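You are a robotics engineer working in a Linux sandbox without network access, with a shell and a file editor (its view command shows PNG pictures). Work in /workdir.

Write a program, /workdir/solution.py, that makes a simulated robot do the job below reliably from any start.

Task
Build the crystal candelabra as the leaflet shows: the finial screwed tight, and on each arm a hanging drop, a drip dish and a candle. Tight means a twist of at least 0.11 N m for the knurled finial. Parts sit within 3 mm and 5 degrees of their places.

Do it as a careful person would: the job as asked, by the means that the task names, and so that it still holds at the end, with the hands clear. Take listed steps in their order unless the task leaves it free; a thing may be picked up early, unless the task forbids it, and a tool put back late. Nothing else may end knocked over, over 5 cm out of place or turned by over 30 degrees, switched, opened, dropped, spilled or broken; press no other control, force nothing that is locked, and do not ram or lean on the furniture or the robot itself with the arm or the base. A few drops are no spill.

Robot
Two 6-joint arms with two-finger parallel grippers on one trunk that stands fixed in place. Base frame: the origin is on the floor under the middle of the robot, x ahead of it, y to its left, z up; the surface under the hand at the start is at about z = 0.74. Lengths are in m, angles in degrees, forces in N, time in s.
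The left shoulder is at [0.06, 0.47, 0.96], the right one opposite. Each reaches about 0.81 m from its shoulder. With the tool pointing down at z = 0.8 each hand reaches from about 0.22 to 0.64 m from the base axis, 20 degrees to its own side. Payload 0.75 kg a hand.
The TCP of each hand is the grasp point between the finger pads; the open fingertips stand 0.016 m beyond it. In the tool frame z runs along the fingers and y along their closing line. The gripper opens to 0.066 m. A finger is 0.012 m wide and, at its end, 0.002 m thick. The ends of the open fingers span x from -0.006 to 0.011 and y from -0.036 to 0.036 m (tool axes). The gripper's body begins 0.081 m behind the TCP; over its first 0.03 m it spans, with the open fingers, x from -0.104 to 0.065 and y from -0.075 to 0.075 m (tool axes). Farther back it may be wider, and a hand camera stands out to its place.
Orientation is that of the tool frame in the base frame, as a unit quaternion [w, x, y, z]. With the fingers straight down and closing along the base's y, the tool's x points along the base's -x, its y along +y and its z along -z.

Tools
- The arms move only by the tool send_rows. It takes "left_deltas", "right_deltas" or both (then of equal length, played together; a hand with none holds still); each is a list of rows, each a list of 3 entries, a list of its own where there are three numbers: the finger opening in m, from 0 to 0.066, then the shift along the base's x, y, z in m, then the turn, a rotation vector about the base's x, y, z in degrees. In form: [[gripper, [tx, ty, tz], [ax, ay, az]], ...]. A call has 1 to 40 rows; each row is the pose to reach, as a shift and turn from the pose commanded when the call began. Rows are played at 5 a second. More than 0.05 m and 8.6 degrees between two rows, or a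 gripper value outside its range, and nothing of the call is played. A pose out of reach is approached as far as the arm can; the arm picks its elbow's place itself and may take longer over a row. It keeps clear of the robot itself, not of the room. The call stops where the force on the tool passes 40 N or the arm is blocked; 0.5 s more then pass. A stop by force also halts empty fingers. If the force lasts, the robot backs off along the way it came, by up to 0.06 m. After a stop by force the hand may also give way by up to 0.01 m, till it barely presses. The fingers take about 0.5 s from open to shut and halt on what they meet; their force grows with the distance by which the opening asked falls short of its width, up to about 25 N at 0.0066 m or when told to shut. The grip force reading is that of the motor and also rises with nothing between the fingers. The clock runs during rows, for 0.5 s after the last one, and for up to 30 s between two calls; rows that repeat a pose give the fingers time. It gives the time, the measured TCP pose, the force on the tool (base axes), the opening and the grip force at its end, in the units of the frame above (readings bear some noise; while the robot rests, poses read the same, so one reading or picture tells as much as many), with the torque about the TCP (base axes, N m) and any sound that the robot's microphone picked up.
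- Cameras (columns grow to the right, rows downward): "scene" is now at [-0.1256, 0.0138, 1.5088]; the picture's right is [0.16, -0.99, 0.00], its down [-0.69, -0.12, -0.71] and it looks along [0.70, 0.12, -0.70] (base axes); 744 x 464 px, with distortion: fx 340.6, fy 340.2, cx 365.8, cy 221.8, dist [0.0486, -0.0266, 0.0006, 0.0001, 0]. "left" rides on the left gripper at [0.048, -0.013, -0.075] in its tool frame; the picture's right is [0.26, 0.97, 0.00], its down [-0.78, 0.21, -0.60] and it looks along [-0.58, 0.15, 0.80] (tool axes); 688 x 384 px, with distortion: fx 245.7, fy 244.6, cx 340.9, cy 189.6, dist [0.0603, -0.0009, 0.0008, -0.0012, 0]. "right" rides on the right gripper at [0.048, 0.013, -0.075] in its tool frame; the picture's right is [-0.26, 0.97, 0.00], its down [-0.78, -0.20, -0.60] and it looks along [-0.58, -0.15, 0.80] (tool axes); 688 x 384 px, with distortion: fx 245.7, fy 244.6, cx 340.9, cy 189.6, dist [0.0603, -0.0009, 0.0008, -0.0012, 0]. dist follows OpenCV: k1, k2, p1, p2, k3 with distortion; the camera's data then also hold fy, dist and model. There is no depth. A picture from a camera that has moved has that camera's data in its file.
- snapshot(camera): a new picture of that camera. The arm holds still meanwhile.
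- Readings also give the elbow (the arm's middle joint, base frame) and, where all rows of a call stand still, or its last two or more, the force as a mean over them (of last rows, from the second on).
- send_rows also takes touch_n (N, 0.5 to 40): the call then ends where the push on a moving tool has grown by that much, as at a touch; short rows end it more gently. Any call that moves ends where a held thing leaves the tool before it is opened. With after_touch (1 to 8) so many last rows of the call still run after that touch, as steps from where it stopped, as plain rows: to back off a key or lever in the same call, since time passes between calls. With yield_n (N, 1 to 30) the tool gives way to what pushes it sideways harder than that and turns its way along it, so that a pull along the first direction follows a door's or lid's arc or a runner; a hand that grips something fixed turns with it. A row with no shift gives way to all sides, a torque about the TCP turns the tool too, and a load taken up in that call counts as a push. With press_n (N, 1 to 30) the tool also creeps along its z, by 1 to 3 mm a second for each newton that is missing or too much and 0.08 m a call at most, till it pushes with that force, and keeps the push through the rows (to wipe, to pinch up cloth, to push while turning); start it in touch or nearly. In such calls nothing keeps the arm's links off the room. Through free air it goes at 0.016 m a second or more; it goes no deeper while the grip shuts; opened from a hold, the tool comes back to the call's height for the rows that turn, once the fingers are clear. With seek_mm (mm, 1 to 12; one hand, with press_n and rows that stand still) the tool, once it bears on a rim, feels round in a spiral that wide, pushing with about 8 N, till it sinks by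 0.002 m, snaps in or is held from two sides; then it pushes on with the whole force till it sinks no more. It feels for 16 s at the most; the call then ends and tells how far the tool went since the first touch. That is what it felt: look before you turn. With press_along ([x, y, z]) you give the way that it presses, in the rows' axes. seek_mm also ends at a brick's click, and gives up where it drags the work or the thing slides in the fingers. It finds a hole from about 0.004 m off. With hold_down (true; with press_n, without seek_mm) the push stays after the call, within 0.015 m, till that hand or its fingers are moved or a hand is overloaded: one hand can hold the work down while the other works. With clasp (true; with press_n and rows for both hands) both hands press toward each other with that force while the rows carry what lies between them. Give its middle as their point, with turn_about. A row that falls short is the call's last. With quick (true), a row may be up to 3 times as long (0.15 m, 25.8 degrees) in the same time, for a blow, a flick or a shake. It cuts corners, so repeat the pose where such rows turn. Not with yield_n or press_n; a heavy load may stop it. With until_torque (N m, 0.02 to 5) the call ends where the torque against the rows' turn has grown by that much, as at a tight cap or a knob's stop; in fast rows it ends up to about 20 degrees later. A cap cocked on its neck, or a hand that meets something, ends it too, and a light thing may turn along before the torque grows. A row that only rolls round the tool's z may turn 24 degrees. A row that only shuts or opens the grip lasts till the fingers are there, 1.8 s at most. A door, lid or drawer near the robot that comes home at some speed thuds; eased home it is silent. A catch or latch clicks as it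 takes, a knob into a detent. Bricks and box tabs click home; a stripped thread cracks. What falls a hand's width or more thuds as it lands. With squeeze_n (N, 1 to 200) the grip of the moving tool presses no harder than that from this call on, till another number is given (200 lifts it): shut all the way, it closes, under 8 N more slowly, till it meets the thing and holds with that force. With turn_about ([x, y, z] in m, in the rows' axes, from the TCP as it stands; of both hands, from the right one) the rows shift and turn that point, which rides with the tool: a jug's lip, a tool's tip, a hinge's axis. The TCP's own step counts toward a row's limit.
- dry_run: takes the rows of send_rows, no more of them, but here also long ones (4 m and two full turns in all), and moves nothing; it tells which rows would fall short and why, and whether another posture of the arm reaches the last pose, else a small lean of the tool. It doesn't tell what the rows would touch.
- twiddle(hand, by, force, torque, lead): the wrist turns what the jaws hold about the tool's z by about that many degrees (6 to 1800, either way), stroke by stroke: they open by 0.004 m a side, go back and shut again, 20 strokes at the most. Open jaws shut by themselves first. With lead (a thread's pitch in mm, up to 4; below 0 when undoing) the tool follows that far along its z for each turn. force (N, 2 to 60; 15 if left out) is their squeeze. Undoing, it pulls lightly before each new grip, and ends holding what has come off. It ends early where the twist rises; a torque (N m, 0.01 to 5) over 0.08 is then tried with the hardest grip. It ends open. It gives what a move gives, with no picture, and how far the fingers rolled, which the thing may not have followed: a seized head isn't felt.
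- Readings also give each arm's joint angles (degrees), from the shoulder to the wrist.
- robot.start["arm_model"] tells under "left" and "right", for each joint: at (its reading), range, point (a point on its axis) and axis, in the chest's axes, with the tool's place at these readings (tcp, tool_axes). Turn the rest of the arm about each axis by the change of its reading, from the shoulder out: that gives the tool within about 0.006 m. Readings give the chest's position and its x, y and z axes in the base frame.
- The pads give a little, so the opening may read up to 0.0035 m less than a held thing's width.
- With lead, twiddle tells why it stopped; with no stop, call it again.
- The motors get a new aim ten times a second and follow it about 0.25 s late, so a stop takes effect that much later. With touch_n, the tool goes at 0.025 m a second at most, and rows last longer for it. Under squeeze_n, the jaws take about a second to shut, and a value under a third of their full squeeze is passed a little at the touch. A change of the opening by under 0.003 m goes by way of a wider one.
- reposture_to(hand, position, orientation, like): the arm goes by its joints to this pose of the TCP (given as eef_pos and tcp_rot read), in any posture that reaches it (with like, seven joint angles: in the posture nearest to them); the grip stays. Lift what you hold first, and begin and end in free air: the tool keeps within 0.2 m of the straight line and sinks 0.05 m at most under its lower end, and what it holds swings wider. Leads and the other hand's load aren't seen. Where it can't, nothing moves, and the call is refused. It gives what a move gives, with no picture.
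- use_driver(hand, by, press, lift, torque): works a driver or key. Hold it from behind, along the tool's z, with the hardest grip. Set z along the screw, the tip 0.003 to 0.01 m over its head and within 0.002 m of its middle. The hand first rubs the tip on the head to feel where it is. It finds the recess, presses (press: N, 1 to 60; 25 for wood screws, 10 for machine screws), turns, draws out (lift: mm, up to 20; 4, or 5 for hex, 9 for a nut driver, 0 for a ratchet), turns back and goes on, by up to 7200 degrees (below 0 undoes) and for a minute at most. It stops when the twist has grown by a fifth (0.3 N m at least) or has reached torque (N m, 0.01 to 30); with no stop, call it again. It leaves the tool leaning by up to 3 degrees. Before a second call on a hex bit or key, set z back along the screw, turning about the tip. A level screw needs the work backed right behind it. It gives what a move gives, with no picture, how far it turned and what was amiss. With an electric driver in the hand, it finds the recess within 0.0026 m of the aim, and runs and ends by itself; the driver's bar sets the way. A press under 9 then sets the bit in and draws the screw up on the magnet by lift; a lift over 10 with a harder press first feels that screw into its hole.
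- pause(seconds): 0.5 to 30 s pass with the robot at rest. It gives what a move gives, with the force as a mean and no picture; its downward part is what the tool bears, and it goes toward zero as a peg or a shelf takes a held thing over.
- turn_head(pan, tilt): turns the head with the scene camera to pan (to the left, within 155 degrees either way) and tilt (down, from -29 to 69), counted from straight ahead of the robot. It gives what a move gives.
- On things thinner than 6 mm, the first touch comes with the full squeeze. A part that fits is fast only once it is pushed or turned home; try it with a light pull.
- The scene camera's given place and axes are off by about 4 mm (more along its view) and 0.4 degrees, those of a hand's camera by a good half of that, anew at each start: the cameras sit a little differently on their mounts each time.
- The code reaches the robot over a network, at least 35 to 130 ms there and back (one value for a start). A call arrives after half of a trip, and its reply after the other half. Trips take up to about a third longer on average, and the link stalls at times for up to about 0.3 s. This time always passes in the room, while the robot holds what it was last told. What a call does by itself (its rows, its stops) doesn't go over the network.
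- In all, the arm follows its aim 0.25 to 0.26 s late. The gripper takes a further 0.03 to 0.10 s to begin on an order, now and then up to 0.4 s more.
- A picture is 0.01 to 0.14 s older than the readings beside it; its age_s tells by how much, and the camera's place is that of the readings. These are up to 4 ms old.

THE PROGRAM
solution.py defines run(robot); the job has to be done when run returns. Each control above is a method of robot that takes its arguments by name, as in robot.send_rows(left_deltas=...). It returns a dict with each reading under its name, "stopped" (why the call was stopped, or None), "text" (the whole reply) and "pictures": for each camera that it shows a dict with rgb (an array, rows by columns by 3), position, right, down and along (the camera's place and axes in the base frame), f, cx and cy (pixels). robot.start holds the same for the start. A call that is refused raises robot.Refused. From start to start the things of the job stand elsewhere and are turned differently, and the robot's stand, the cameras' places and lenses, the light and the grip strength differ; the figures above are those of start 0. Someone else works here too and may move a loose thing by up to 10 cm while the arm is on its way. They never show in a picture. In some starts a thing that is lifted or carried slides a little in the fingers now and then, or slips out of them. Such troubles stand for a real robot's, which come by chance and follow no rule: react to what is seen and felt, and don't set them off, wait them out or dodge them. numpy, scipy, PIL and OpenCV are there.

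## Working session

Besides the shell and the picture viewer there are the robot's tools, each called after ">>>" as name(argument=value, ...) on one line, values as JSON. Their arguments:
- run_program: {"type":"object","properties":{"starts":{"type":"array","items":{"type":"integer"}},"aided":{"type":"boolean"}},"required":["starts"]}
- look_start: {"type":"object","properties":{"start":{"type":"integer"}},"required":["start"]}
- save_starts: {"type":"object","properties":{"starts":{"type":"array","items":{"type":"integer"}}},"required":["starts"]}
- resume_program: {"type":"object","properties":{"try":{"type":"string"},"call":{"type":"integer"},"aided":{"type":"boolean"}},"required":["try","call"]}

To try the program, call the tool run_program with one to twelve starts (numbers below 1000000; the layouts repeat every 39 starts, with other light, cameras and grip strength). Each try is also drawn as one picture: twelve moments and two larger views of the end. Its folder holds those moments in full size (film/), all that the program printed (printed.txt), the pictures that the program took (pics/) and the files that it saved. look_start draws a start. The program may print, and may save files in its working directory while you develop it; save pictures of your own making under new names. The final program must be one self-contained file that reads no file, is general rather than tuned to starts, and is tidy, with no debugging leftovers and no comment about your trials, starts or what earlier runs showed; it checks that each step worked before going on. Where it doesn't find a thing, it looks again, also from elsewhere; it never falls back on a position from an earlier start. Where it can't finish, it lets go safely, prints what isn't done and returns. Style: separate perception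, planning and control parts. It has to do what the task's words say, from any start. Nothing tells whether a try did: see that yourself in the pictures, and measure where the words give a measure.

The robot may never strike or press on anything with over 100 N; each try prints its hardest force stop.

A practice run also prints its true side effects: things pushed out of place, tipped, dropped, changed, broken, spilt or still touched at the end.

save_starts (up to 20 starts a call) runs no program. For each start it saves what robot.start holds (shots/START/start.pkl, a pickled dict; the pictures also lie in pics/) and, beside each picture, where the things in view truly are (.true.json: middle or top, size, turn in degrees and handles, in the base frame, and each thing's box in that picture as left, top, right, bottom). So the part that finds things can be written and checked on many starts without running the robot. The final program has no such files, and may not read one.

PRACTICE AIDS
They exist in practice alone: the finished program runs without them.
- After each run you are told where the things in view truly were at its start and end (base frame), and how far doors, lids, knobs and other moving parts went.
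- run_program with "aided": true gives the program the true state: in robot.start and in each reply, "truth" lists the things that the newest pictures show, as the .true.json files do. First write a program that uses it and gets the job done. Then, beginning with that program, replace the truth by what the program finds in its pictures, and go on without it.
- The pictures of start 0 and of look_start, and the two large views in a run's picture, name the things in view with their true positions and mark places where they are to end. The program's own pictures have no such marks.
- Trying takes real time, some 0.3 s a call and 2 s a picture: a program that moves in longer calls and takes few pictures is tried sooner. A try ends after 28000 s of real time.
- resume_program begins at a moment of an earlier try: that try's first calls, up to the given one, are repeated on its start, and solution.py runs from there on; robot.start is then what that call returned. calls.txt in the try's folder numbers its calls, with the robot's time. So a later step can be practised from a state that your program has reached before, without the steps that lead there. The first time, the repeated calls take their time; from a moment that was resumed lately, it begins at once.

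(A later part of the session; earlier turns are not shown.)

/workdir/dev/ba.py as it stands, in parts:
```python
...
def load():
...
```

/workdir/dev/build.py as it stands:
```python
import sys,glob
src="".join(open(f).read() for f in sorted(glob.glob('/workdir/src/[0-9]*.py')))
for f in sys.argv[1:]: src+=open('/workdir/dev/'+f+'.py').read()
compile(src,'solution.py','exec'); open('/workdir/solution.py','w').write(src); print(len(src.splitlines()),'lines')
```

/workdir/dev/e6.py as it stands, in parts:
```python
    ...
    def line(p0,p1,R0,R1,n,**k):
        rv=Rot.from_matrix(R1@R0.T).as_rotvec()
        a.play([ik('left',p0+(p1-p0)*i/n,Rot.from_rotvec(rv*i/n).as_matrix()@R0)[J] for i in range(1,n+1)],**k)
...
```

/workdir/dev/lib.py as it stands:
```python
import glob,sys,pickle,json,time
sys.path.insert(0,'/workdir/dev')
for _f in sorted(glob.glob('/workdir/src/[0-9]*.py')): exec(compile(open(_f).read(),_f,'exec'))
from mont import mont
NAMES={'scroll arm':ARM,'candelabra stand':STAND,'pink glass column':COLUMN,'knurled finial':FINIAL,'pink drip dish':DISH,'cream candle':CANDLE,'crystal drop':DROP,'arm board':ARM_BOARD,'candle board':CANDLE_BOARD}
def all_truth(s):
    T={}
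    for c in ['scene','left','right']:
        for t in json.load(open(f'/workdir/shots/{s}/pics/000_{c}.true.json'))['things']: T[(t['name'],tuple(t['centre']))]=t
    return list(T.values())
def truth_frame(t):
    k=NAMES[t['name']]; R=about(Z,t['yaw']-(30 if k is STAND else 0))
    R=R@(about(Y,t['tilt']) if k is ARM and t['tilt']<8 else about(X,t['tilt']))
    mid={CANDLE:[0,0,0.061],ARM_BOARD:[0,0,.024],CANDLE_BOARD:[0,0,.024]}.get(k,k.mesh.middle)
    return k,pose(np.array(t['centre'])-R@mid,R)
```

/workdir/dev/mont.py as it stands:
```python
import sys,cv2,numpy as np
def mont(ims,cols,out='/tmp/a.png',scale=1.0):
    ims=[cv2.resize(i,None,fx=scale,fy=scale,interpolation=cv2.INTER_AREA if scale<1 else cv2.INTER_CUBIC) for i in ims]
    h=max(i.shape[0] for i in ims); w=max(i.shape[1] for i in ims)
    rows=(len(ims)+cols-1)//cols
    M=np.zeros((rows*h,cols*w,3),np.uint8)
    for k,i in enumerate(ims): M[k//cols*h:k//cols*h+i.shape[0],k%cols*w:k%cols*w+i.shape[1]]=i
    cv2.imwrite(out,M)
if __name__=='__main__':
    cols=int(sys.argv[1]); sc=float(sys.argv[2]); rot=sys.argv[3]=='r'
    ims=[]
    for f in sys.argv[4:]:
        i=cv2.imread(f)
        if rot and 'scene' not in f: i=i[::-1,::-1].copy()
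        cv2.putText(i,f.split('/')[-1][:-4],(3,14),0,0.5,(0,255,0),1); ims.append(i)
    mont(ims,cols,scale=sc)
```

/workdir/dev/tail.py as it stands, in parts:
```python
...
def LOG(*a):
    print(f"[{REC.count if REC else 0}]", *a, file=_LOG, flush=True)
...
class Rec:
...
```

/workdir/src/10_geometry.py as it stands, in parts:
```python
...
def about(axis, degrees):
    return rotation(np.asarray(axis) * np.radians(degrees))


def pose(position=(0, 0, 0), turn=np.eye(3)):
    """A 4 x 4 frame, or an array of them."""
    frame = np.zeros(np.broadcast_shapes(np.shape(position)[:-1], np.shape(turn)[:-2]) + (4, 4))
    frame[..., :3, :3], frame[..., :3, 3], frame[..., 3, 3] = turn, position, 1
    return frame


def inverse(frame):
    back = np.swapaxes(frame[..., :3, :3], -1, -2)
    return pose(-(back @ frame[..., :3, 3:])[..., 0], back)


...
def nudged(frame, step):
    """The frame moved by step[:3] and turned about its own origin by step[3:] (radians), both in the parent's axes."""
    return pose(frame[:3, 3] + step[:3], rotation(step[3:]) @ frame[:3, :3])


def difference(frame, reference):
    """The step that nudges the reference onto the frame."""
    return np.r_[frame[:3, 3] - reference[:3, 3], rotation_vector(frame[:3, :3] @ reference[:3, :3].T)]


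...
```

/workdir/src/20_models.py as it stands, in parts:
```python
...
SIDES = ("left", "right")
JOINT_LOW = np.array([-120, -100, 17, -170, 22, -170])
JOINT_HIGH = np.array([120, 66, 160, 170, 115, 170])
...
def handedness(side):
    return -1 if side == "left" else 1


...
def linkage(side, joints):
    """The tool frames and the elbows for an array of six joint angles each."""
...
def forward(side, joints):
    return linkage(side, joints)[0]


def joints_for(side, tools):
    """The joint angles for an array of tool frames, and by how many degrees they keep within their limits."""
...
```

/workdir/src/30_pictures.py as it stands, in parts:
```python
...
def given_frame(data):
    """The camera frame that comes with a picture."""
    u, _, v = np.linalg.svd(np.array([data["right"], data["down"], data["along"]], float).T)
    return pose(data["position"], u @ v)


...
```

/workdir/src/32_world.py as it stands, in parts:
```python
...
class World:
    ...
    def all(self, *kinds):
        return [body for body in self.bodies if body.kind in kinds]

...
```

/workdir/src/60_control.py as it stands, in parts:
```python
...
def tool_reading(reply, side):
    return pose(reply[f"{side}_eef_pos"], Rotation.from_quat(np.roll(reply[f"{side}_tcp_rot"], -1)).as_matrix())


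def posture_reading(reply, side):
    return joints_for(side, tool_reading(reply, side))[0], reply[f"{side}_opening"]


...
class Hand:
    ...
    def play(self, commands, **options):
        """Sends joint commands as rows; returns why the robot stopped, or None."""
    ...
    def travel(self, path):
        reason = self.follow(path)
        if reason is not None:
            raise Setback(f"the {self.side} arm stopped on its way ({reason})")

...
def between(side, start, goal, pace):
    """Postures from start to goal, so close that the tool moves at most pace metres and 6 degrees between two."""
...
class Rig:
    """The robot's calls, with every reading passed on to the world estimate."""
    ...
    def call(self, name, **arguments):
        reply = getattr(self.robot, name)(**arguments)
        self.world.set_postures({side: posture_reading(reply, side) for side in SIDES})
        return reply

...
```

View /tmp/a.png

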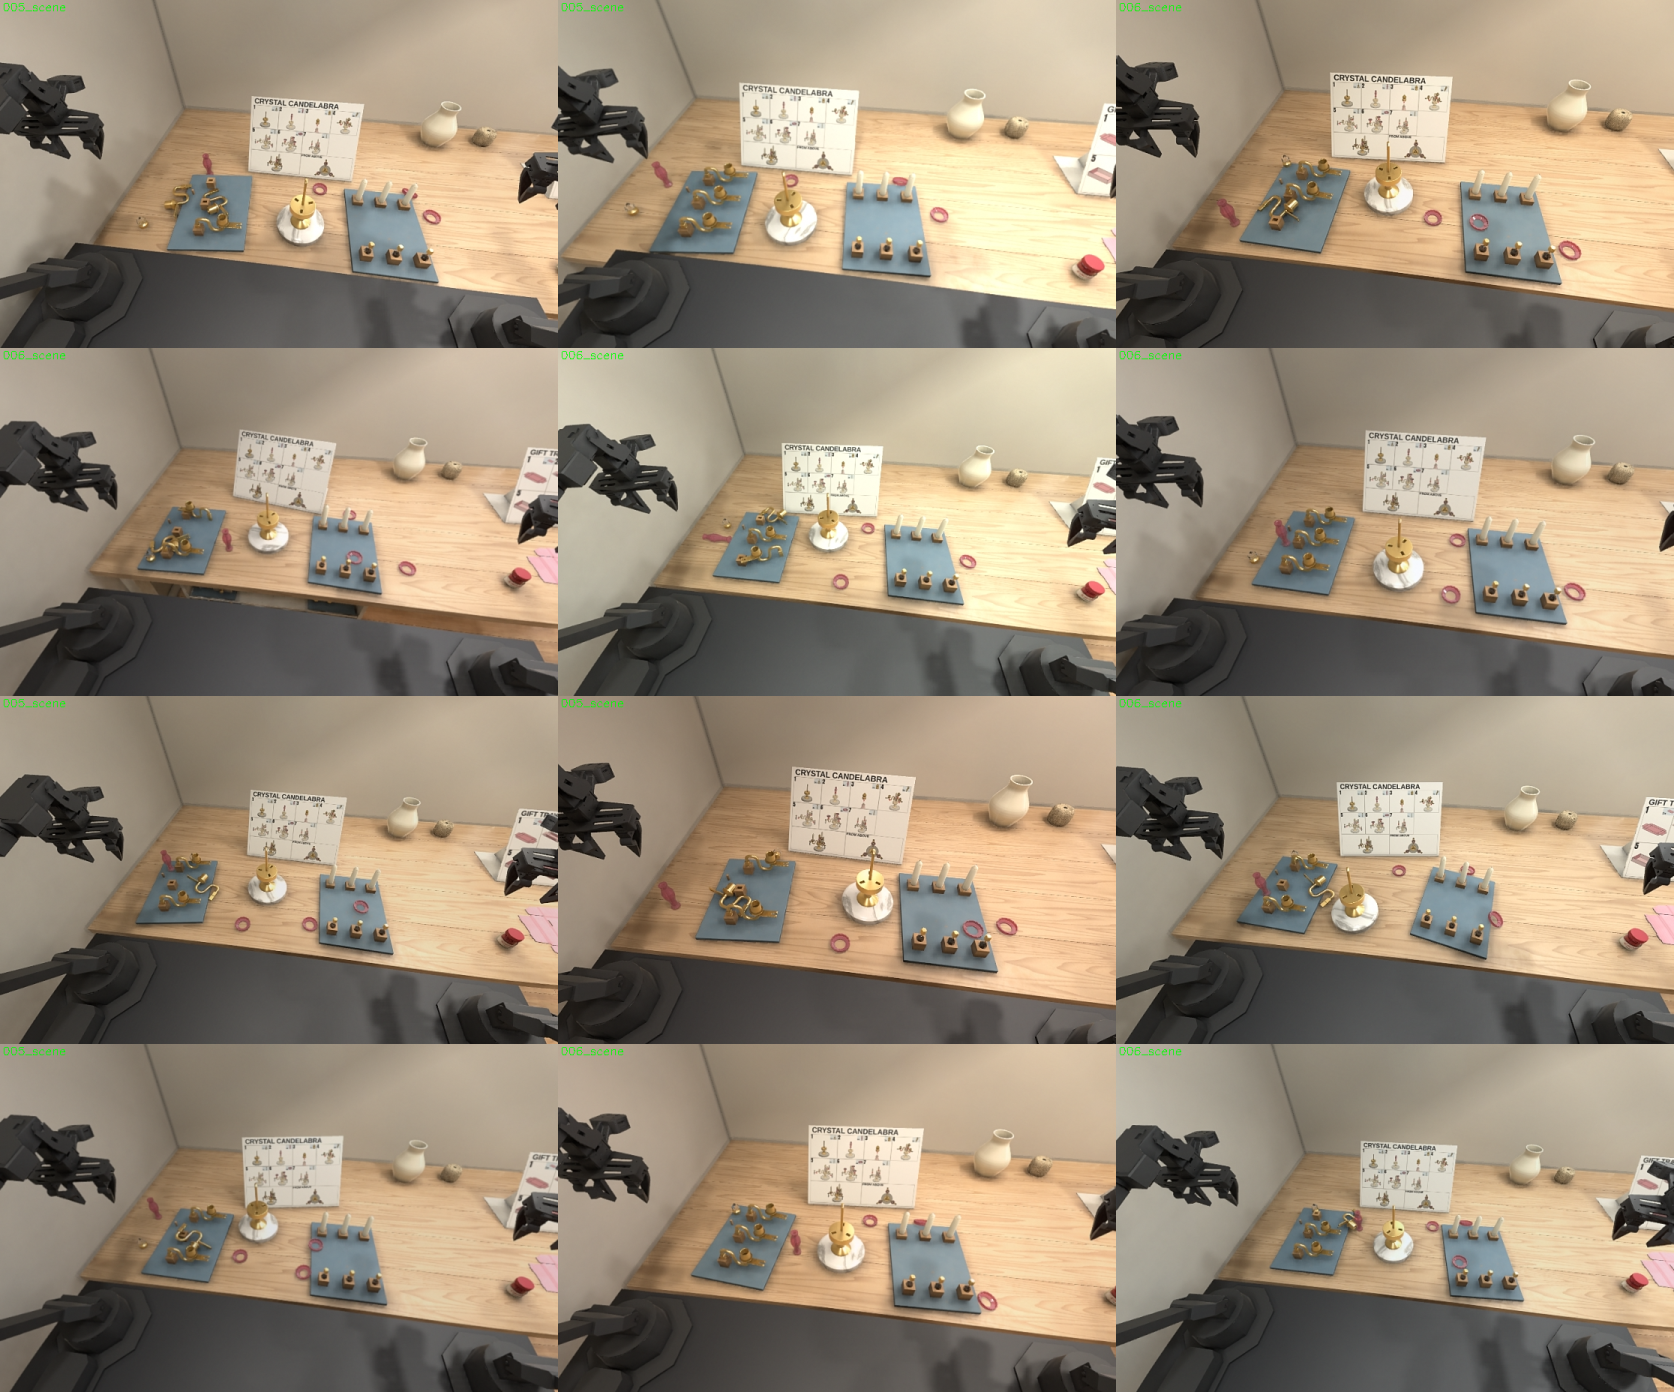

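```bash
cd /workdir/dev; cat >> lib.py <<'E'
def load_calls(d):
    out=[]; f=open(f'/workdir/runs/{d}/calls.pkl','rb')
    while True:
        try: out.append(pickle.load(f))
        except (EOFError,pickle.UnpicklingError): break
    return out
def call_picture(d,i,c,data):
    if 'rgb' not in data:
        data=dict(data); data['rgb']=cv2.imread(f'/workdir/runs/{d}/pics/{i:03d}_{c}.png')[...,::-1].copy()
    return data
np.set_printoptions(precision=2,suppress=True,linewidth=200)
E
cat > /tmp/d.py <<'E'
import sys; sys.path.insert(0,'/workdir/dev')
from lib import *
for d in ['012_start0','012_start2']:
  C=load_calls(d); st=C[0][2]
  mounts={s:inverse(tool_reading(st,s))@given_frame(st['pictures'][s]) for s in SIDES}
  cmd={s:tool_reading(st,s) for s in SIDES}
  for i,(n,k,o) in enumerate(C[1:],1):
    if n=='snapshot':
        c=k['camera']
        if c!='scene': print(i,'  snap',c,joints_for(c,given_frame(o['pictures'][c])@inverse(mounts[c]))[0]-joints_for(c,cmd[c])[0])
        continue
    m=''
    for s in SIDES:
        if s+'_deltas' in k:
            r=k[s+'_deltas'][-1]; cmd[s]=nudged(cmd[s],np.r_[r[1],np.radians(r[2])]); m=s[0]+str(len(k[s+'_deltas']))
    print(i,m,'%.1f'%o['time'],*[posture_reading(o,s)[0]-joints_for(s,cmd[s])[0] for s in SIDES], o['text'][:0])
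    if i>24 and d!='012_start0': break
print(C[1][2]['text'])
E
python /tmp/d.py
```

```text
1 l30 6.7 [-1.64  0.87 -2.79  1.6   1.88 -1.56] [ 0.03 -0.01  0.07 -0.11 -0.02 -0.09] 
2 r12 9.7 [-1.67  0.82 -2.68  1.6   1.83 -1.48] [-0.34 -0.56 -0.49  0.27 -0.3  -0.18] 
3  10.8 [-1.64  0.79 -2.65  1.59  1.82 -1.44] [-0.41 -0.52 -0.42  0.29 -0.29 -0.26] 
5   snap left [-1.7   0.81 -2.68  1.64  1.92 -1.47]
6 l11 14.2 [-0.56 -0.73 -0.69  1.24  1.44 -0.51] [-0.44 -0.44 -0.32  0.31 -0.25 -0.4 ] 
7   snap left [-0.51 -0.71 -0.75  1.19  1.53 -0.5 ]
8 l11 17.2 [-0.65 -0.63 -0.55  1.3   0.65 -0.26] [-0.61 -0.42 -0.25  0.45 -0.23 -0.44] 
9   snap left [-0.63 -0.54 -0.68  1.3   0.77 -0.17]
10 l9 19.9 [-0.67  0.46 -1.2   1.08  1.17 -1.33] [-0.69 -0.38 -0.24  0.47 -0.15 -0.52] 
11   snap left [-0.61  0.57 -1.33  1.07  1.28 -1.21]
12 l14 23.5 [-0.81  0.51 -2.49  1.34  1.5  -1.04] [-0.6  -0.34 -0.2   0.35 -0.12 -0.44] 
13   snap right [-0.57 -0.41 -0.07  0.36 -0.21 -0.38]
14 r10 26.3 [-0.84  0.5  -2.44  1.34  1.57 -0.96] [-0.2  -0.8   1.23  0.12 -0.18 -0.23] 
15   snap right [-0.21 -0.85  1.37  0.18 -0.25 -0.33]
16 r12 29.6 [-0.89  0.48 -2.35  1.35  1.61 -1.01] [ 0.05 -0.26  0.84  0.08 -0.22  0.04] 
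17   snap right [ 0.08 -0.31  0.94  0.05 -0.38  0.16]
18 r9 32.2 [-0.75  0.44 -2.31  1.22  1.61 -0.89] [-0.2   1.57 -0.39  0.15  0.27 -0.42] 
19   snap right [-0.08  1.44 -0.2   0.03  0.11 -0.2 ]
20 r14 35.8 [-0.78  0.38 -2.25  1.22  1.62 -0.92] [ 0.08  0.73 -0.62  0.02 -0.29  0.08] 
21 l13 39.1 [-0.84 -0.37 -1.26  1.39  1.64 -1.44] [-0.06  0.67 -0.52  0.06 -0.11 -0.05] 
22 l7 41.1 [-1.03 -0.71 -0.63  1.58  0.65 -1.53] [-0.06  0.61 -0.45  0.06 -0.12 -0.05] 
23 l3 42.3 [-0.92 -0.66 -0.7   1.51  0.95 -1.55] [-0.06  0.59 -0.42  0.06 -0.13 -0.05] 
24 l7 44.3 [-0.75  0.91 -1.24  1.63  1.32 -1.31] [-0.    0.61 -0.44  0.05 -0.01  0.01] 
25 l4 45.7 [-0.63  0.87 -0.97  1.66  1.18 -1.19] [-0.    0.58 -0.41  0.05 -0.02  0.01] 
26 l3 46.9 [-0.48  1.26 -1.64  1.44  1.62 -1.07] [-0.    0.56 -0.4   0.05 -0.01  0.01] 
27 l4 48.3 [-0.54  1.18 -1.65  1.32  1.61 -0.79] [-0.    0.52 -0.36  0.05 -0.01  0.01] 
28 l3 49.5 [-0.61 -0.34 -1.25  1.44  1.22 -1.01] [-0.    0.5  -0.35  0.05 -0.    0.  ] 
29 l3 50.8 [-0.91  1.25 -0.96  1.63  1.06 -1.42] [-0.    0.5  -0.35  0.05 -0.    0.  ] 
30 l3 52.0 [-0.97  1.15 -1.55  1.73  1.01 -1.5 ] [-0.08  0.49 -0.34  0.07  0.01 -0.07] 
31 l3 53.2 [-0.94 -0.46 -1.27  1.74  1.13 -1.66] [-0.08  0.47 -0.33  0.07  0.01 -0.07] 
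32 l3 54.4 [-0.9  -0.45 -0.89  1.68  1.5  -1.59] [-0.08  0.45 -0.32  0.07  0.02 -0.07] 
33 l3 55.6 [-0.94  0.94 -1.43  1.72  1.31 -1.77] [-0.08  0.43 -0.31  0.07  0.03 -0.07] 
34 l3 56.8 [-0.96 -0.69 -1.39  1.82  0.98 -1.56] [-0.08  0.43 -0.31  0.07  0.03 -0.07] 
35 l3 58.0 [-0.91 -0.75 -1.4   1.84  1.11 -1.43] [-0.08  0.41 -0.3   0.07  0.04 -0.07] 
36 l3 59.2 [-0.8  -0.63 -0.82  1.71  0.9  -1.57] [-0.08  0.41 -0.3   0.07  0.04 -0.07] 
37 l3 60.4 [-0.91  1.1  -1.1   1.61  1.19 -1.26] [-0.08  0.4  -0.31  0.07  0.07 -0.07] 
38 l3 61.6 [-0.68  1.08 -1.66  1.57  1.51 -1.26] [-0.08  0.4  -0.31  0.07  0.07 -0.07] 
1 l17 4.0 [-0.86  0.14 -1.13  0.76  1.1  -0.9 ] [ 0.09  0.1  -0.27 -0.22  0.3  -0.04] 
2 r29 10.5 [-0.87 -0.   -0.84  0.65  0.96 -0.92] [-1.42  1.3  -2.72  1.33  1.51 -1.38] 
3  11.6 [-0.86 -0.02 -0.81  0.64  0.95 -0.79] [-1.66  1.26 -2.62  1.51  1.44 -1.7 ] 
5   snap left [-1.11  0.01 -0.76  0.83  0.86 -1.03]
6 l11 15.1 [-0.27 -0.29  0.44  0.25  0.4  -0.36] [-1.72  1.29 -2.6   1.51  1.5  -1.65] 
7   snap left [-0.25 -0.27  0.41  0.27  0.33 -0.3 ]
8 l12 18.3 [-0.24  0.12 -0.13  0.41  0.23  0.03] [-1.85  1.22 -2.5   1.55  1.47 -1.89] 
9   snap left [-0.28  0.01  0.    0.47  0.17  0.05]
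10 l9 20.9 [-0.18  1.03 -0.42  0.23  0.4  -0.54] [-1.84  1.18 -2.46  1.53  1.47 -1.77] 
11   snap left [-0.22  0.87 -0.22  0.2   0.22 -0.51]
12 l14 24.5 [-0.92  0.47 -0.71  0.46  0.2  -1.  ] [-1.87  1.07 -2.38  1.54  1.39 -1.8 ] 
13   snap right [-1.94  1.01 -2.36  1.65  1.43 -1.94]
14 r10 27.3 [-0.97  0.36 -0.51  0.48  0.22 -1.05] [-0.37 -1.1   0.04  1.01  0.96 -0.4 ] 
15   snap right [-0.46 -1.07  0.03  1.09  0.98 -0.56]
16 r12 30.5 [-0.99  0.33 -0.43  0.49  0.28 -1.06] [-0.4  -0.11 -0.93  1.09  0.64 -0.15] 
17   snap right [-0.41 -0.14 -0.88  1.11  0.57 -0.15]
18 r9 33.1 [-0.99  0.41 -0.49  0.49  0.38 -1.07] [-0.76  0.78 -1.76  1.17  1.47 -1.44] 
19   snap right [-0.7   0.66 -1.64  1.15  1.47 -1.37]
20 r14 36.7 [-1.    0.34 -0.41  0.5   0.37 -1.07] [-0.32  0.91 -2.16  0.91  1.12 -0.27] 
21 l14 40.1 [-0.44 -0.68  0.84  0.72  0.38 -0.65] [-0.34  0.83 -1.99  0.93  1.14 -0.28] 
22 l7 42.1 [-0.34 -0.56  0.63  0.75 -0.21 -0.71] [-0.33  0.76 -1.91  0.91  1.13 -0.15] 
23 l3 43.4 [-0.22  0.51 -0.4   0.54 -0.17 -0.44] [-0.34  0.82 -1.94  0.92  1.22 -0.16] 
24 l3 44.6 [-0.03  0.58  0.46  0.32  0.12 -0.4 ] [-0.34  0.78 -1.94  0.92  1.25 -0.16] 
25 l7 46.6 [ 0.07  0.98 -0.26  0.41  0.45 -0.27] [-0.34  0.74 -1.89  0.92  1.25 -0.16] 
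time: 4.0
left_eef_pos: [0.2549, 0.4817, 1.1099]
left_tcp_rot: [0.102, -0.087, 0.991, 0.004]
left_wrist_force: [5.5, -0.8, 7.6]
left_torque: [-0.04, 0.33, 0.0]
left_opening: 0.0659
left_grasp_force: 0.0
left_joint angles: [-2.4, -37.7, 0.0, 113.9, -1.0, 92.2, 7.4]
left_elbow: [-0.0764, 0.4632, 1.2338]
right_eef_pos: [0.3523, -0.0242, 0.9801]
right_tcp_rot: [-0.003, -0.002, 1.0, -0.008]
right_wrist_force: [-4.4, -7.1, -4.0]
right_torque: [0.19, -0.06, 0.03]
right_opening: 0.0658
right_grasp_force: 0.1
right_joint angles: [56.8, 39.8, 0.0, 45.0, -0.1, 96.2, 56.6]
right_elbow: [0.1908, -0.2681, 1.154]
left joints allow a turn about the tool's z of: [180.0, -160.0]
chest position: [-0.0001, 0.0, 0.96]
chest axes: [[1.0, 0.0, 0.0], [0.0, 1.0, 0.0], [0.0, 0.0, 1.0]]
head pan, tilt: [2.3, 43.4]
```

```bash
cd /workdir/dev; cat > /tmp/d.py <<'E'
import sys; sys.path.insert(0,'/workdir/dev')
from lib import *
def lsq(reply,side):
    tool=tool_reading(reply,side); q0=np.delete(reply[f"{side}_joint angles"],2); q=joints_for(side,tool)[0]
    tools,elbows=linkage(side,q+np.r_[np.zeros((1,6)),0.01*np.eye(6)])
    res=np.array([np.r_[difference(t,tool)*np.r_[[1e3]*3,[57.3]*3],(e-reply[f"{side}_elbow"])*1e3] for t,e in zip(tools,elbows)])
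    res=np.c_[res,q+np.r_[np.zeros((1,6)),0.01*np.eye(6)]-q0]
    J=(res[1:]-res[0]).T/0.01; dq=np.linalg.lstsq(J,-res[0],rcond=None)[0]
    return q+dq,res[0]+J@dq
for d in ['012_start0','012_start2','012_start4']:
  C=load_calls(d)
  R=np.array([lsq(o,s)[1] for n,k,o in C if n!='snapshot' for s in SIDES]); print(R.mean(0),R.std(0),sep='\n')
  print({tuple(o['chest position']) for n,k,o in C if n!='snapshot'})
C=load_calls('012_start0'); np.set_printoptions(precision=3)
for n,k,o in C[20:]:
    if n!='snapshot': print(o['time'],lsq(o,'right')[0],o['right_eef_pos'])
print(list(C[1][2].keys()))
E
python /tmp/d.py
```

```text
[ 0.09  0.06 -0.01 -0.09  0.17  0.04 -0.06  0.01 -0.57 -0.01 -0.01 -0.01  0.05  0.1   0.02]
[0.18 0.17 0.1  0.28 0.25 0.1  0.72 0.83 1.04 0.3  0.22 0.25 0.33 0.3  0.14]
{(-0.0001, 0.0002, 0.96), (0.0, 0.0, 0.96)}
[-0.01 -0.04 -0.    0.06 -0.03  0.    0.09  0.11  0.16 -0.04 -0.09  0.04  0.01  0.04  0.02]
[0.23 0.18 0.1  0.3  0.38 0.1  0.95 1.03 1.52 0.3  0.28 0.26 0.34 0.33 0.15]
{(-0.0001, 0.0, 0.96)}
[ 0.05  0.06 -0.01 -0.11  0.09  0.07 -0.43  0.13  0.63  0.13 -0.05  0.01 -0.07  0.06  0.07]
[0.2  0.18 0.09 0.32 0.31 0.13 0.86 0.99 1.64 0.39 0.2  0.22 0.39 0.27 0.2 ]
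{(0.0, 0.0001, 0.9603)}
35.8 [ -1.504 -36.758 114.355  -1.263  91.581   8.424] [0.2588, -0.4795, 1.1043]
39.1 [ -1.551 -36.77  114.428  -1.295  91.797   8.351] [0.2578, -0.4798, 1.1038]
41.1 [ -1.281 -36.872 114.532  -1.53   91.754   8.48 ] [0.2575, -0.4798, 1.1036]
42.3 [ -1.282 -36.873 114.548  -1.53   91.767   8.48 ] [0.2574, -0.4798, 1.1035]
44.3 [ -1.272 -36.878 114.544  -1.491  91.851   8.485] [0.2571, -0.4796, 1.1035]
45.7 [ -1.202 -37.192 114.776  -1.55   91.556   8.517] [0.257, -0.4796, 1.1034]
46.9 [ -1.203 -37.194 114.775  -1.551  91.58    8.517] [0.2569, -0.4796, 1.1034]
48.3 [ -1.203 -37.195 114.785  -1.552  91.631   8.517] [0.2567, -0.4796, 1.1033]
49.5 [ -1.203 -37.197 114.783  -1.552  91.656   8.517] [0.2566, -0.4796, 1.1033]
50.8 [ -1.203 -37.2   114.786  -1.552  91.653   8.517] [0.2566, -0.4796, 1.1033]
52.0 [ -1.213 -37.202 114.785  -1.593  91.675   8.511] [0.2565, -0.4798, 1.1033]
53.2 [ -1.213 -37.204 114.784  -1.594  91.7     8.511] [0.2564, -0.4798, 1.1033]
54.4 [ -1.214 -37.206 114.783  -1.594  91.724   8.511] [0.2563, -0.4798, 1.1033]
55.6 [ -1.312 -36.949 114.609  -1.511  91.998   8.465] [0.2562, -0.4798, 1.1033]
56.8 [ -1.312 -36.949 114.609  -1.511  91.998   8.465] [0.2562, -0.4798, 1.1033]
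58.0 [ -1.312 -36.955 114.61   -1.511  92.019   8.465] [0.2561, -0.4798, 1.1033]
59.2 [ -1.312 -36.955 114.61   -1.511  92.019   8.465] [0.2561, -0.4798, 1.1033]
60.4 [ -1.313 -36.957 114.591  -1.512  92.054   8.464] [0.256, -0.4798, 1.1034]
61.6 [ -1.313 -36.957 114.591  -1.512  92.054   8.464] [0.256, -0.4798, 1.1034]
['stopped', 'text', 'time', 'left_eef_pos', 'left_tcp_rot', 'left_wrist_force', 'left_torque', 'left_opening', 'left_grasp_force', 'left_joint angles', 'left_elbow', 'right_eef_pos', 'right_tcp_rot', 'right_wrist_force', 'right_torque', 'right_opening', 'right_grasp_force', 'right_joint angles', 'right_elbow', "left joints allow a turn about the tool's z of", 'chest position', 'chest axes', 'head pan, tilt', 'pictures']
```

```bash
cd /workdir; cat > dev/x2.py <<'E'

def tool_at(side, position, lean, swing=0):
    sign = -handedness(side)
    return pose(np.array(position) * [1, sign, 1], about(Z, sign * swing) @ about(Y, 180 - lean))
def run(robot):
    global REC
    REC = robot = Rec(robot)
    rig = Rig(robot)
    for side, hand in rig.hands.items():
        hand.opening = 0.066
        hand.travel([np.clip(hand.limb.joints - [0, 25, 0, 0, 0, 0], JOINT_LOW, JOINT_HIGH)])
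        t = tool_at(side, (0.26, 0.48, 1.1), 10, 10)
        hand.command = joints_for(side, t)[0]
        r = rig.call("reposture_to", hand=side, position=t[:3, 3].tolist(), orientation=np.roll(Rotation.from_matrix(t[:3, :3]).as_quat(), 1).tolist(), like=np.insert(hand.command, 2, 0).tolist())
        LOG(r["text"][:300].replace("\n", " | "), hand.limb.joints - hand.command)
    random = np.random.default_rng(0)
    D = np.array([0.25, 1.15, 0.4, 0.25, 0.4, 0.15])
    for spots in ([((0.42, 0.14, 1.06), 15, -40), ((0.42, 0.4, 1.0), 0, 0)], [((0.35, 0.4, 0.98), 0, 0), ((0.45, -0.02, 1.06), 60, -50)]):
        for (side, hand), spot in zip(rig.hands.items(), spots):
            hand.play(between(side, hand.command, joints_for(side, tool_at(side, *spot))[0], 0.03))
        base = {side: hand.command for side, hand in rig.hands.items()}
        for k in range(26):
            goal = {side: base[side] + D * random.uniform(-2, 2, 6) for side in SIDES}
            for rep in range(random.choice([1, 2, 3])):
                rows, n = {}, random.choice([1, 1, 2, 5])
                for side, hand in rig.hands.items():
                    step = difference(forward(side, goal[side]), forward(side, hand.command))
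                    rows[side + "_deltas"] = [[0.066, step[:3].tolist(), np.degrees(step[3:]).tolist()]] * n
                    hand.command = goal[side]
                rig.call("send_rows", **rows)
E
python dev/build.py tail x2
```

```text
1395 lines
```

>>> run_program(starts=[0,2,4])

```text
start 0: the program ran to its end; ended at 134 s after 111 calls; force stops 0; side effects: none; picture: runs/013_start0/film.png
truly, at the start (base frame, m): candelabra stand middle [0.368, -0.024, 0.858], turned 82.0 degrees; scroll arm middle [0.3, 0.235, 0.804], turned -84.0 degrees; crystal drop middle [0.274, -0.226, 0.794], turned -90.0 degrees; pink drip dish middle [0.457, -0.478, 0.747], turned 10.0 degrees; cream candle middle [0.485, -0.225, 0.815], turned -90.0 degrees; scroll arm middle [0.407, 0.421, 0.759], turned -167.0 degrees; crystal drop middle [0.276, -0.306, 0.794], turned -90.0 degrees; pink drip dish middle [0.534, -0.093, 0.747], turned -167.0 degrees; cream candle middle [0.485, -0.305, 0.815], turned -90.0 degrees; scroll arm middle [0.401, 0.273, 0.77], turned -134.0 degrees; crystal drop middle [0.276, -0.386, 0.794], turned -90.0 degrees; pink drip dish middle [0.549, -0.424, 0.755], turned -41.0 degrees; cream candle middle [0.485, -0.385, 0.815], turned -90.0 degrees; pink glass column middle [0.564, 0.353, 0.792], turned -92.0 degrees; knurled finial middle [0.304, 0.501, 0.765], turned -176.0 degrees; candle board middle [0.385, -0.305, 0.764], turned -90.0 degrees
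truly, at the end (base frame, m): candelabra stand middle [0.368, -0.024, 0.857], turned 82.0 degrees; scroll arm middle [0.3, 0.235, 0.804], turned -84.0 degrees; crystal drop middle [0.274, -0.226, 0.794], turned -90.0 degrees; pink drip dish middle [0.457, -0.478, 0.747], turned 10.0 degrees; cream candle middle [0.485, -0.225, 0.815], turned -90.0 degrees; scroll arm middle [0.407, 0.421, 0.759], turned -167.0 degrees; crystal drop middle [0.276, -0.306, 0.794], turned -90.0 degrees; pink drip dish middle [0.534, -0.093, 0.747], turned -167.0 degrees; cream candle middle [0.485, -0.305, 0.815], turned -90.0 degrees; scroll arm middle [0.401, 0.273, 0.77], turned -134.0 degrees; crystal drop middle [0.276, -0.386, 0.794], turned -90.0 degrees; pink drip dish middle [0.549, -0.424, 0.755], turned -41.0 degrees; cream candle middle [0.485, -0.385, 0.815], turned -90.0 degrees; pink glass column middle [0.564, 0.353, 0.792], turned -92.0 degrees; knurled finial middle [0.304, 0.501, 0.765], turned -176.0 degrees; arm board middle [0.396, 0.281, 0.764], turned -84.0 degrees

start 2: the program ran to its end; ended at 134 s after 111 calls; force stops 0; side effects: none; picture: runs/013_start2/film.png
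truly, at the start (base frame, m): candelabra stand middle [0.366, 0.2, 0.857], turned -113.0 degrees; scroll arm middle [0.293, 0.43, 0.804], turned -85.0 degrees; crystal drop middle [0.282, -0.012, 0.794], turned -88.0 degrees; pink drip dish middle [0.536, 0.242, 0.747], turned -108.0 degrees; cream candle middle [0.492, -0.002, 0.815], turned -88.0 degrees; scroll arm middle [0.393, 0.439, 0.804], turned -85.0 degrees; crystal drop middle [0.287, -0.091, 0.794], turned -88.0 degrees; pink drip dish middle [0.451, -0.265, 0.747], turned 177.0 degrees; cream candle middle [0.496, -0.082, 0.815], turned -88.0 degrees; scroll arm middle [0.492, 0.449, 0.804], turned -85.0 degrees; crystal drop middle [0.29, -0.171, 0.794], turned -88.0 degrees; pink drip dish middle [0.574, -0.147, 0.755], turned -23.0 degrees; cream candle middle [0.499, -0.162, 0.815], turned -88.0 degrees; pink glass column middle [0.472, 0.668, 0.792], turned -175.0 degrees; knurled finial middle [0.347, 0.713, 0.765], turned 72.0 degrees; candle board middle [0.396, -0.086, 0.764], turned -88.0 degrees
truly, at the end (base frame, m): candelabra stand middle [0.366, 0.2, 0.857], turned -113.0 degrees; scroll arm middle [0.293, 0.43, 0.804], turned -85.0 degrees; crystal drop middle [0.282, -0.012, 0.794], turned -88.0 degrees; pink drip dish middle [0.536, 0.242, 0.747], turned -108.0 degrees; cream candle middle [0.492, -0.002, 0.815], turned -88.0 degrees; scroll arm middle [0.393, 0.439, 0.804], turned -85.0 degrees; crystal drop middle [0.287, -0.091, 0.794], turned -88.0 degrees; pink drip dish middle [0.451, -0.265, 0.747], turned 177.0 degrees; cream candle middle [0.496, -0.082, 0.815], turned -88.0 degrees; scroll arm middle [0.492, 0.449, 0.804], turned -85.0 degrees; crystal drop middle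 [0.29, -0.171, 0.794], turned -88.0 degrees; pink drip dish middle [0.574, -0.147, 0.755], turned -23.0 degrees; cream candle middle [0.499, -0.162, 0.815], turned -88.0 degrees; pink glass column middle [0.472, 0.668, 0.792], turned -175.0 degrees; knurled finial middle [0.347, 0.713, 0.765], turned 72.0 degrees; arm board middle [0.389, 0.476, 0.764], turned -85.0 degrees

start 4: the program ran to its end; ended at 135 s after 111 calls; force stops 0; side effects: none; picture: runs/013_start4/film.png
truly, at the start (base frame, m): candelabra stand middle [0.486, 0.093, 0.857], turned 103.0 degrees; scroll arm middle [0.371, 0.404, 0.77], turned -118.0 degrees; crystal drop middle [0.301, -0.184, 0.794], turned -90.0 degrees; pink drip dish middle [0.412, -0.054, 0.747], turned -165.0 degrees; cream candle middle [0.511, -0.183, 0.815], turned -90.0 degrees; scroll arm middle [0.418, 0.33, 0.804], turned -92.0 degrees; crystal drop middle [0.302, -0.264, 0.794], turned -90.0 degrees; pink drip dish middle [0.404, -0.188, 0.761], turned -173.0 degrees; cream candle middle [0.511, -0.263, 0.815], turned -90.0 degrees; scroll arm middle [0.518, 0.327, 0.804], turned -92.0 degrees; crystal drop middle [0.302, -0.344, 0.794], turned -90.0 degrees; pink drip dish middle [0.354, -0.432, 0.747], turned -180.0 degrees; cream candle middle [0.511, -0.343, 0.815], turned -90.0 degrees; pink glass column middle [0.324, 0.54, 0.792], turned 14.0 degrees; knurled finial middle [0.571, 0.469, 0.779], turned -35.0 degrees; candle board middle [0.411, -0.263, 0.764], turned -90.0 degrees
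truly, at the end (base frame, m): candelabra stand middle [0.486, 0.093, 0.857], turned 103.0 degrees; scroll arm middle [0.371, 0.404, 0.77], turned -118.0 degrees; crystal drop middle [0.301, -0.184, 0.794], turned -90.0 degrees; pink drip dish middle [0.412, -0.054, 0.747], turned -165.0 degrees; cream candle middle [0.511, -0.183, 0.815], turned -90.0 degrees; scroll arm middle [0.418, 0.33, 0.804], turned -92.0 degrees; crystal drop middle [0.302, -0.264, 0.794], turned -90.0 degrees; pink drip dish middle [0.404, -0.188, 0.761], turned -173.0 degrees; cream candle middle [0.511, -0.263, 0.815], turned -90.0 degrees; scroll arm middle [0.518, 0.327, 0.804], turned -92.0 degrees; crystal drop middle [0.302, -0.344, 0.794], turned -90.0 degrees; pink drip dish middle [0.354, -0.432, 0.747], turned -180.0 degrees; cream candle middle [0.511, -0.343, 0.815], turned -90.0 degrees; pink glass column middle [0.324, 0.54, 0.792], turned 14.0 degrees; knurled finial middle [0.571, 0.469, 0.779], turned -35.0 degrees; arm board middle [0.42, 0.367, 0.764], turned -92.0 degrees
```

```bash
cd /workdir/dev; cat ../runs/013_start0/log.txt | cut -c1-500; cat > fr.py <<'E'
from lib import *
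from scipy.optimize import least_squares
def series(d):
    C=load_calls(d); cmd={}; out={s:[] for s in SIDES}
    for i,(n,k,o) in enumerate(C[1:],1):
        if n=='reposture_to': cmd[k['hand']]=pose(k['position'],Rotation.from_quat(np.roll(k['orientation'],-1)).as_matrix())
        if n=='send_rows':
            both=all(s+'_deltas' in k for s in SIDES)
            for s in SIDES:
                if s+'_deltas' in k and s in cmd:
                    r=k[s+'_deltas'][-1]; cmd[s]=nudged(cmd[s],np.r_[r[1],np.radians(r[2])])
                if len(cmd)==2: out[s].append((both,o['time'],len(k.get(s+'_deltas',[])),joints_for(s,cmd[s])[0],posture_reading(o,s)[0]))
    segs=[]
    for s in SIDES:
        cur=[]
        for a,b in zip(out[s],out[s][1:]):
            if b[0]: cur.append((a,b))
            elif cur: segs.append((s,cur)); cur=[]
        segs.append((s,cur))
    return segs
def sim(p,cur,j,dt=0.02):
    d,bias,ts,tf=p[0],p[1],np.exp(p[2]),np.exp(p[3])
    q=np.array([a[4][j] for a,b in cur]); c0=np.array([a[3][j] for a,b in cur]); c1=np.array([b[3][j] for a,b in cur])
    T=np.array([b[1]-a[1] for a,b in cur]); dur=np.array([b[2]*0.2+0.5 for a,b in cur])
    for t in np.arange(0,T.max(),dt):
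        c=c0+(c1-c0)*np.clip((t-(T-dur)-0.15)/0.2,0,1); e=c+bias-q; ec=np.clip(e,-d,d)
        q=q+(t<T)*(ec*(1-np.exp(-dt/ts))+(e-ec)*(1-np.exp(-dt/tf)))
    return q
if __name__=='__main__':
  D=[0.25,1.15,0.4,0.25,0.4,0.15]
  for d in sys.argv[1:]:
    for s,cur in series(d):
        row=''
        for j in range(6):
            y=np.array([b[4][j] for a,b in cur])
            r=least_squares(lambda p:np.r_[sim(p,cur,j)-y,0.01*(p[2]-2),0.01*(p[3]+2.3)],[D[j],0,2,-2.3],diff_step=None,x_scale=[.1,.1,1,1],method='lm')
            row+=' | d%.2f b%5.2f ts%4.1f tf%.2f r%.3f'%(r.x[0],r.x[1],np.exp(r.x[2]),np.exp(r.x[3]),r.fun[:-2].std())
        print(s[0],cur[0][0][3].round(0),row)
E
python fr.py 013_start0 013_start2 013_start4
```

```text
[2] time: 5.5 | left_eef_pos: [0.2619, 0.4801, 1.0975] | left_tcp_rot: [0.078, -0.087, 0.993, 0.008] | left_wrist_force: [6.7, -0.5, 6.1] | left_torque: [0.07, 0.39, 0.05] | left_opening: 0.065 | left_grasp_force: 0.1 | left_joint angles: [-1.4, -35.1, 0.0, 114.5, -1.4, 91.8, 8.4] | left_elbow: [-0.0651, 0.4674, 1.2421 [-0.   0.9 -0.2  0.   0.2 -0. ]
[4] time: 8.7 | left_eef_pos: [0.2615, 0.48, 1.0965] | left_tcp_rot: [0.077, -0.087, 0.993, 0.008] | left_wrist_force: [6.2, -0.9, 5.2] | left_torque: [0.04, 0.36, 0.04] | left_opening: 0.065 | left_grasp_force: 0.1 | left_joint angles: [-1.5, -35.1, 0.0, 114.7, -1.4, 91.7, 8.3] | left_elbow: [-0.0651, 0.4674, 1.2421] |  [ 0.2 -0.2 -0.3  0.1 -0.2  0. ]
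l [43. 15. 71. -1. 79.  3.]  | d0.15 b-0.06 ts58.1 tf0.06 r0.057 | d1.04 b 1.17 ts28.9 tf0.12 r0.070 | d0.42 b 0.52 ts 4.8 tf0.30 r0.139 | d0.12 b 0.07 ts249.6 tf0.04 r0.126 | d0.16 b-0.03 ts11.1 tf0.30 r0.164 | d0.14 b-0.07 ts10.4 tf1.11 r0.104
l [ 14.  -9. 116.  -0.  73.  14.]  | d0.17 b 0.05 ts88.3 tf0.05 r0.078 | d0.87 b 0.72 ts47.5 tf0.01 r0.064 | d0.39 b 0.44 ts 9.7 tf0.31 r0.055 | d0.17 b 0.04 ts77.0 tf0.06 r0.069 | d0.41 b-0.07 ts 6.5 tf0.02 r0.143 | d0.15 b 0.07 ts71.8 tf0.04 r0.100
r [11.  2. 99. -0. 79. 11.]  | d0.12 b-0.02 ts77.5 tf0.20 r0.085 | d1.10 b 1.11 ts63.4 tf0.08 r0.088 | d0.60 b 0.35 ts 6.9 tf0.01 r0.090 | d0.19 b-0.04 ts23.1 tf0.12 r0.083 | d0.23 b-0.05 ts 6.6 tf0.14 r0.109 | d0.30 b 0.03 ts 3.4 tf0.03 r0.092
r [52. 20. 82. -6. 18.  6.]  | d0.11 b 0.13 ts62.5 tf0.14 r0.086 | d1.25 b 1.57 ts30.3 tf0.01 r0.059 | d1.32 b 0.35 ts 4.7 tf0.10 r0.108 | d0.51 b-0.20 ts430.6 tf0.10 r0.503 | d0.29 b 0.22 ts12.9 tf0.02 r0.167 | d0.46 b 0.40 ts2925.0 tf0.03 r0.495
l [43. 15. 71. -1. 79.  3.]  | d0.23 b-0.01 ts 4.5 tf0.01 r0.079 | d1.14 b 1.19 ts58.3 tf0.03 r0.137 | d0.33 b 0.44 ts 6.9 tf0.37 r0.198 | d0.13 b-0.03 ts 5.1 tf0.03 r0.097 | d0.39 b 0.09 ts 3.9 tf0.00 r0.154 | d0.19 b 0.01 ts 7.5 tf0.51 r0.103
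l [ 14.  -9. 116.  -0.  73.  14.]  | d0.18 b-0.04 ts46.0 tf0.13 r0.066 | d0.75 b 0.71 ts44.0 tf0.24 r0.102 | d0.43 b 0.51 ts13.5 tf0.10 r0.060 | d0.20 b 0.01 ts116.1 tf0.05 r0.085 | d0.33 b-0.11 ts 4.6 tf0.00 r0.118 | d0.22 b-0.12 ts39.2 tf0.08 r0.120
r [11.  2. 99. -0. 79. 11.]  | d0.22 b-0.01 ts 7.8 tf0.20 r0.105 | d0.99 b 1.13 ts59.4 tf0.09 r0.084 | d0.75 b 0.11 ts 4.4 tf0.00 r0.117 | d0.27 b-0.03 ts 7.0 tf0.02 r0.080 | d0.22 b 0.11 ts96.0 tf0.04 r0.152 | d0.17 b-0.05 ts62.4 tf0.39 r0.144
r [52. 20. 82. -6. 18.  6.]  | d0.16 b-0.01 ts196.8 tf0.04 r0.086 | d1.41 b 1.44 ts28.2 tf0.00 r0.092 | d0.81 b 0.38 ts199.1 tf0.11 r0.181 | d0.35 b-0.04 ts2002.3 tf0.03 r0.484 | d0.33 b 0.11 ts48.4 tf0.26 r0.281 | d0.30 b 0.07 ts1625.5 tf0.02 r0.538
l [43. 15. 71. -1. 79.  3.]  | d0.13 b-0.02 ts29.4 tf0.17 r0.082 | d1.18 b 1.26 ts34.3 tf0.10 r0.119 | d0.51 b 0.56 ts125.1 tf0.04 r0.150 | d0.18 b-0.03 ts 6.0 tf0.01 r0.110 | d0.12 b-0.01 ts 1.6 tf0.02 r0.168 | d0.10 b 0.04 ts50.4 tf0.69 r0.108
l [ 14.  -9. 116.  -0.  73.  14.]  | d0.17 b-0.00 ts24.8 tf0.06 r0.083 | d0.93 b 0.71 ts50.2 tf0.01 r0.078 | d0.47 b 0.44 ts 6.2 tf0.02 r0.048 | d0.13 b-0.01 ts142.1 tf0.05 r0.067 | d0.23 b-0.08 ts28.4 tf0.04 r0.129 | d0.23 b 0.05 ts 3.7 tf0.07 r0.105
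r [11.  2. 99. -0. 79. 11.]  | d0.39 b-0.17 ts 5.4 tf0.04 r0.107 | d1.04 b 1.02 ts45.4 tf0.01 r0.079 | d0.47 b 0.35 ts 4.9 tf0.02 r0.115 | d0.21 b 0.02 ts10.0 tf0.02 r0.060 | d0.25 b 0.04 ts 4.2 tf0.16 r0.118 | d0.25 b-0.07 ts 2.4 tf32.93 r0.109
r [52. 20. 82. -6. 18.  6.]  | d0.20 b 0.03 ts13.5 tf0.15 r0.076 | d1.26 b 1.58 ts30.8 tf0.01 r0.080 | d0.47 b 0.23 ts 7.6 tf0.02 r0.121 | d0.32 b-0.30 ts377.4 tf0.06 r0.373 | d0.18 b 0.22 ts 6.1 tf0.31 r0.181 | d0.35 b 0.20 ts21.9 tf0.13 r0.355
```

```bash
cd /workdir/dev; cat > /tmp/d.py <<'E'
import sys; sys.path.insert(0,'/workdir/dev')
from fr import *
im=np.full((1200,1800,3),255,np.uint8)
segs=series('013_start0')
for col,(s,cur) in enumerate([segs[0],segs[2]]):
  for j in range(6):
    c=np.array([b[3][j] for a,b in cur]); q=np.array([b[4][j] for a,b in cur]); t=np.array([b[1] for a,b in cur]); t-=t[0]; m=c.mean()
    k=90/[0.55,3.2,1.2,0.55,0.9,0.4][j]; P=lambda t,v:(int(col*900+10+t*14),int(100+200*j-(v-m)*k))
    for i in range(len(t)-1):
        cv2.line(im,P(t[i],c[i+1]),P(t[i+1],c[i+1]),(255,0,0),1); cv2.line(im,P(t[i],q[i]),P(t[i+1],q[i+1]),(0,0,255),1); cv2.circle(im,P(t[i],q[i]),2,(0,0,255),-1)
    cv2.line(im,P(0,m),P(0,m+0.2),(0,0,0),3)
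cv2.imwrite('/tmp/a.png',im)
E
python /tmp/d.py
```

```text
(no output)
```

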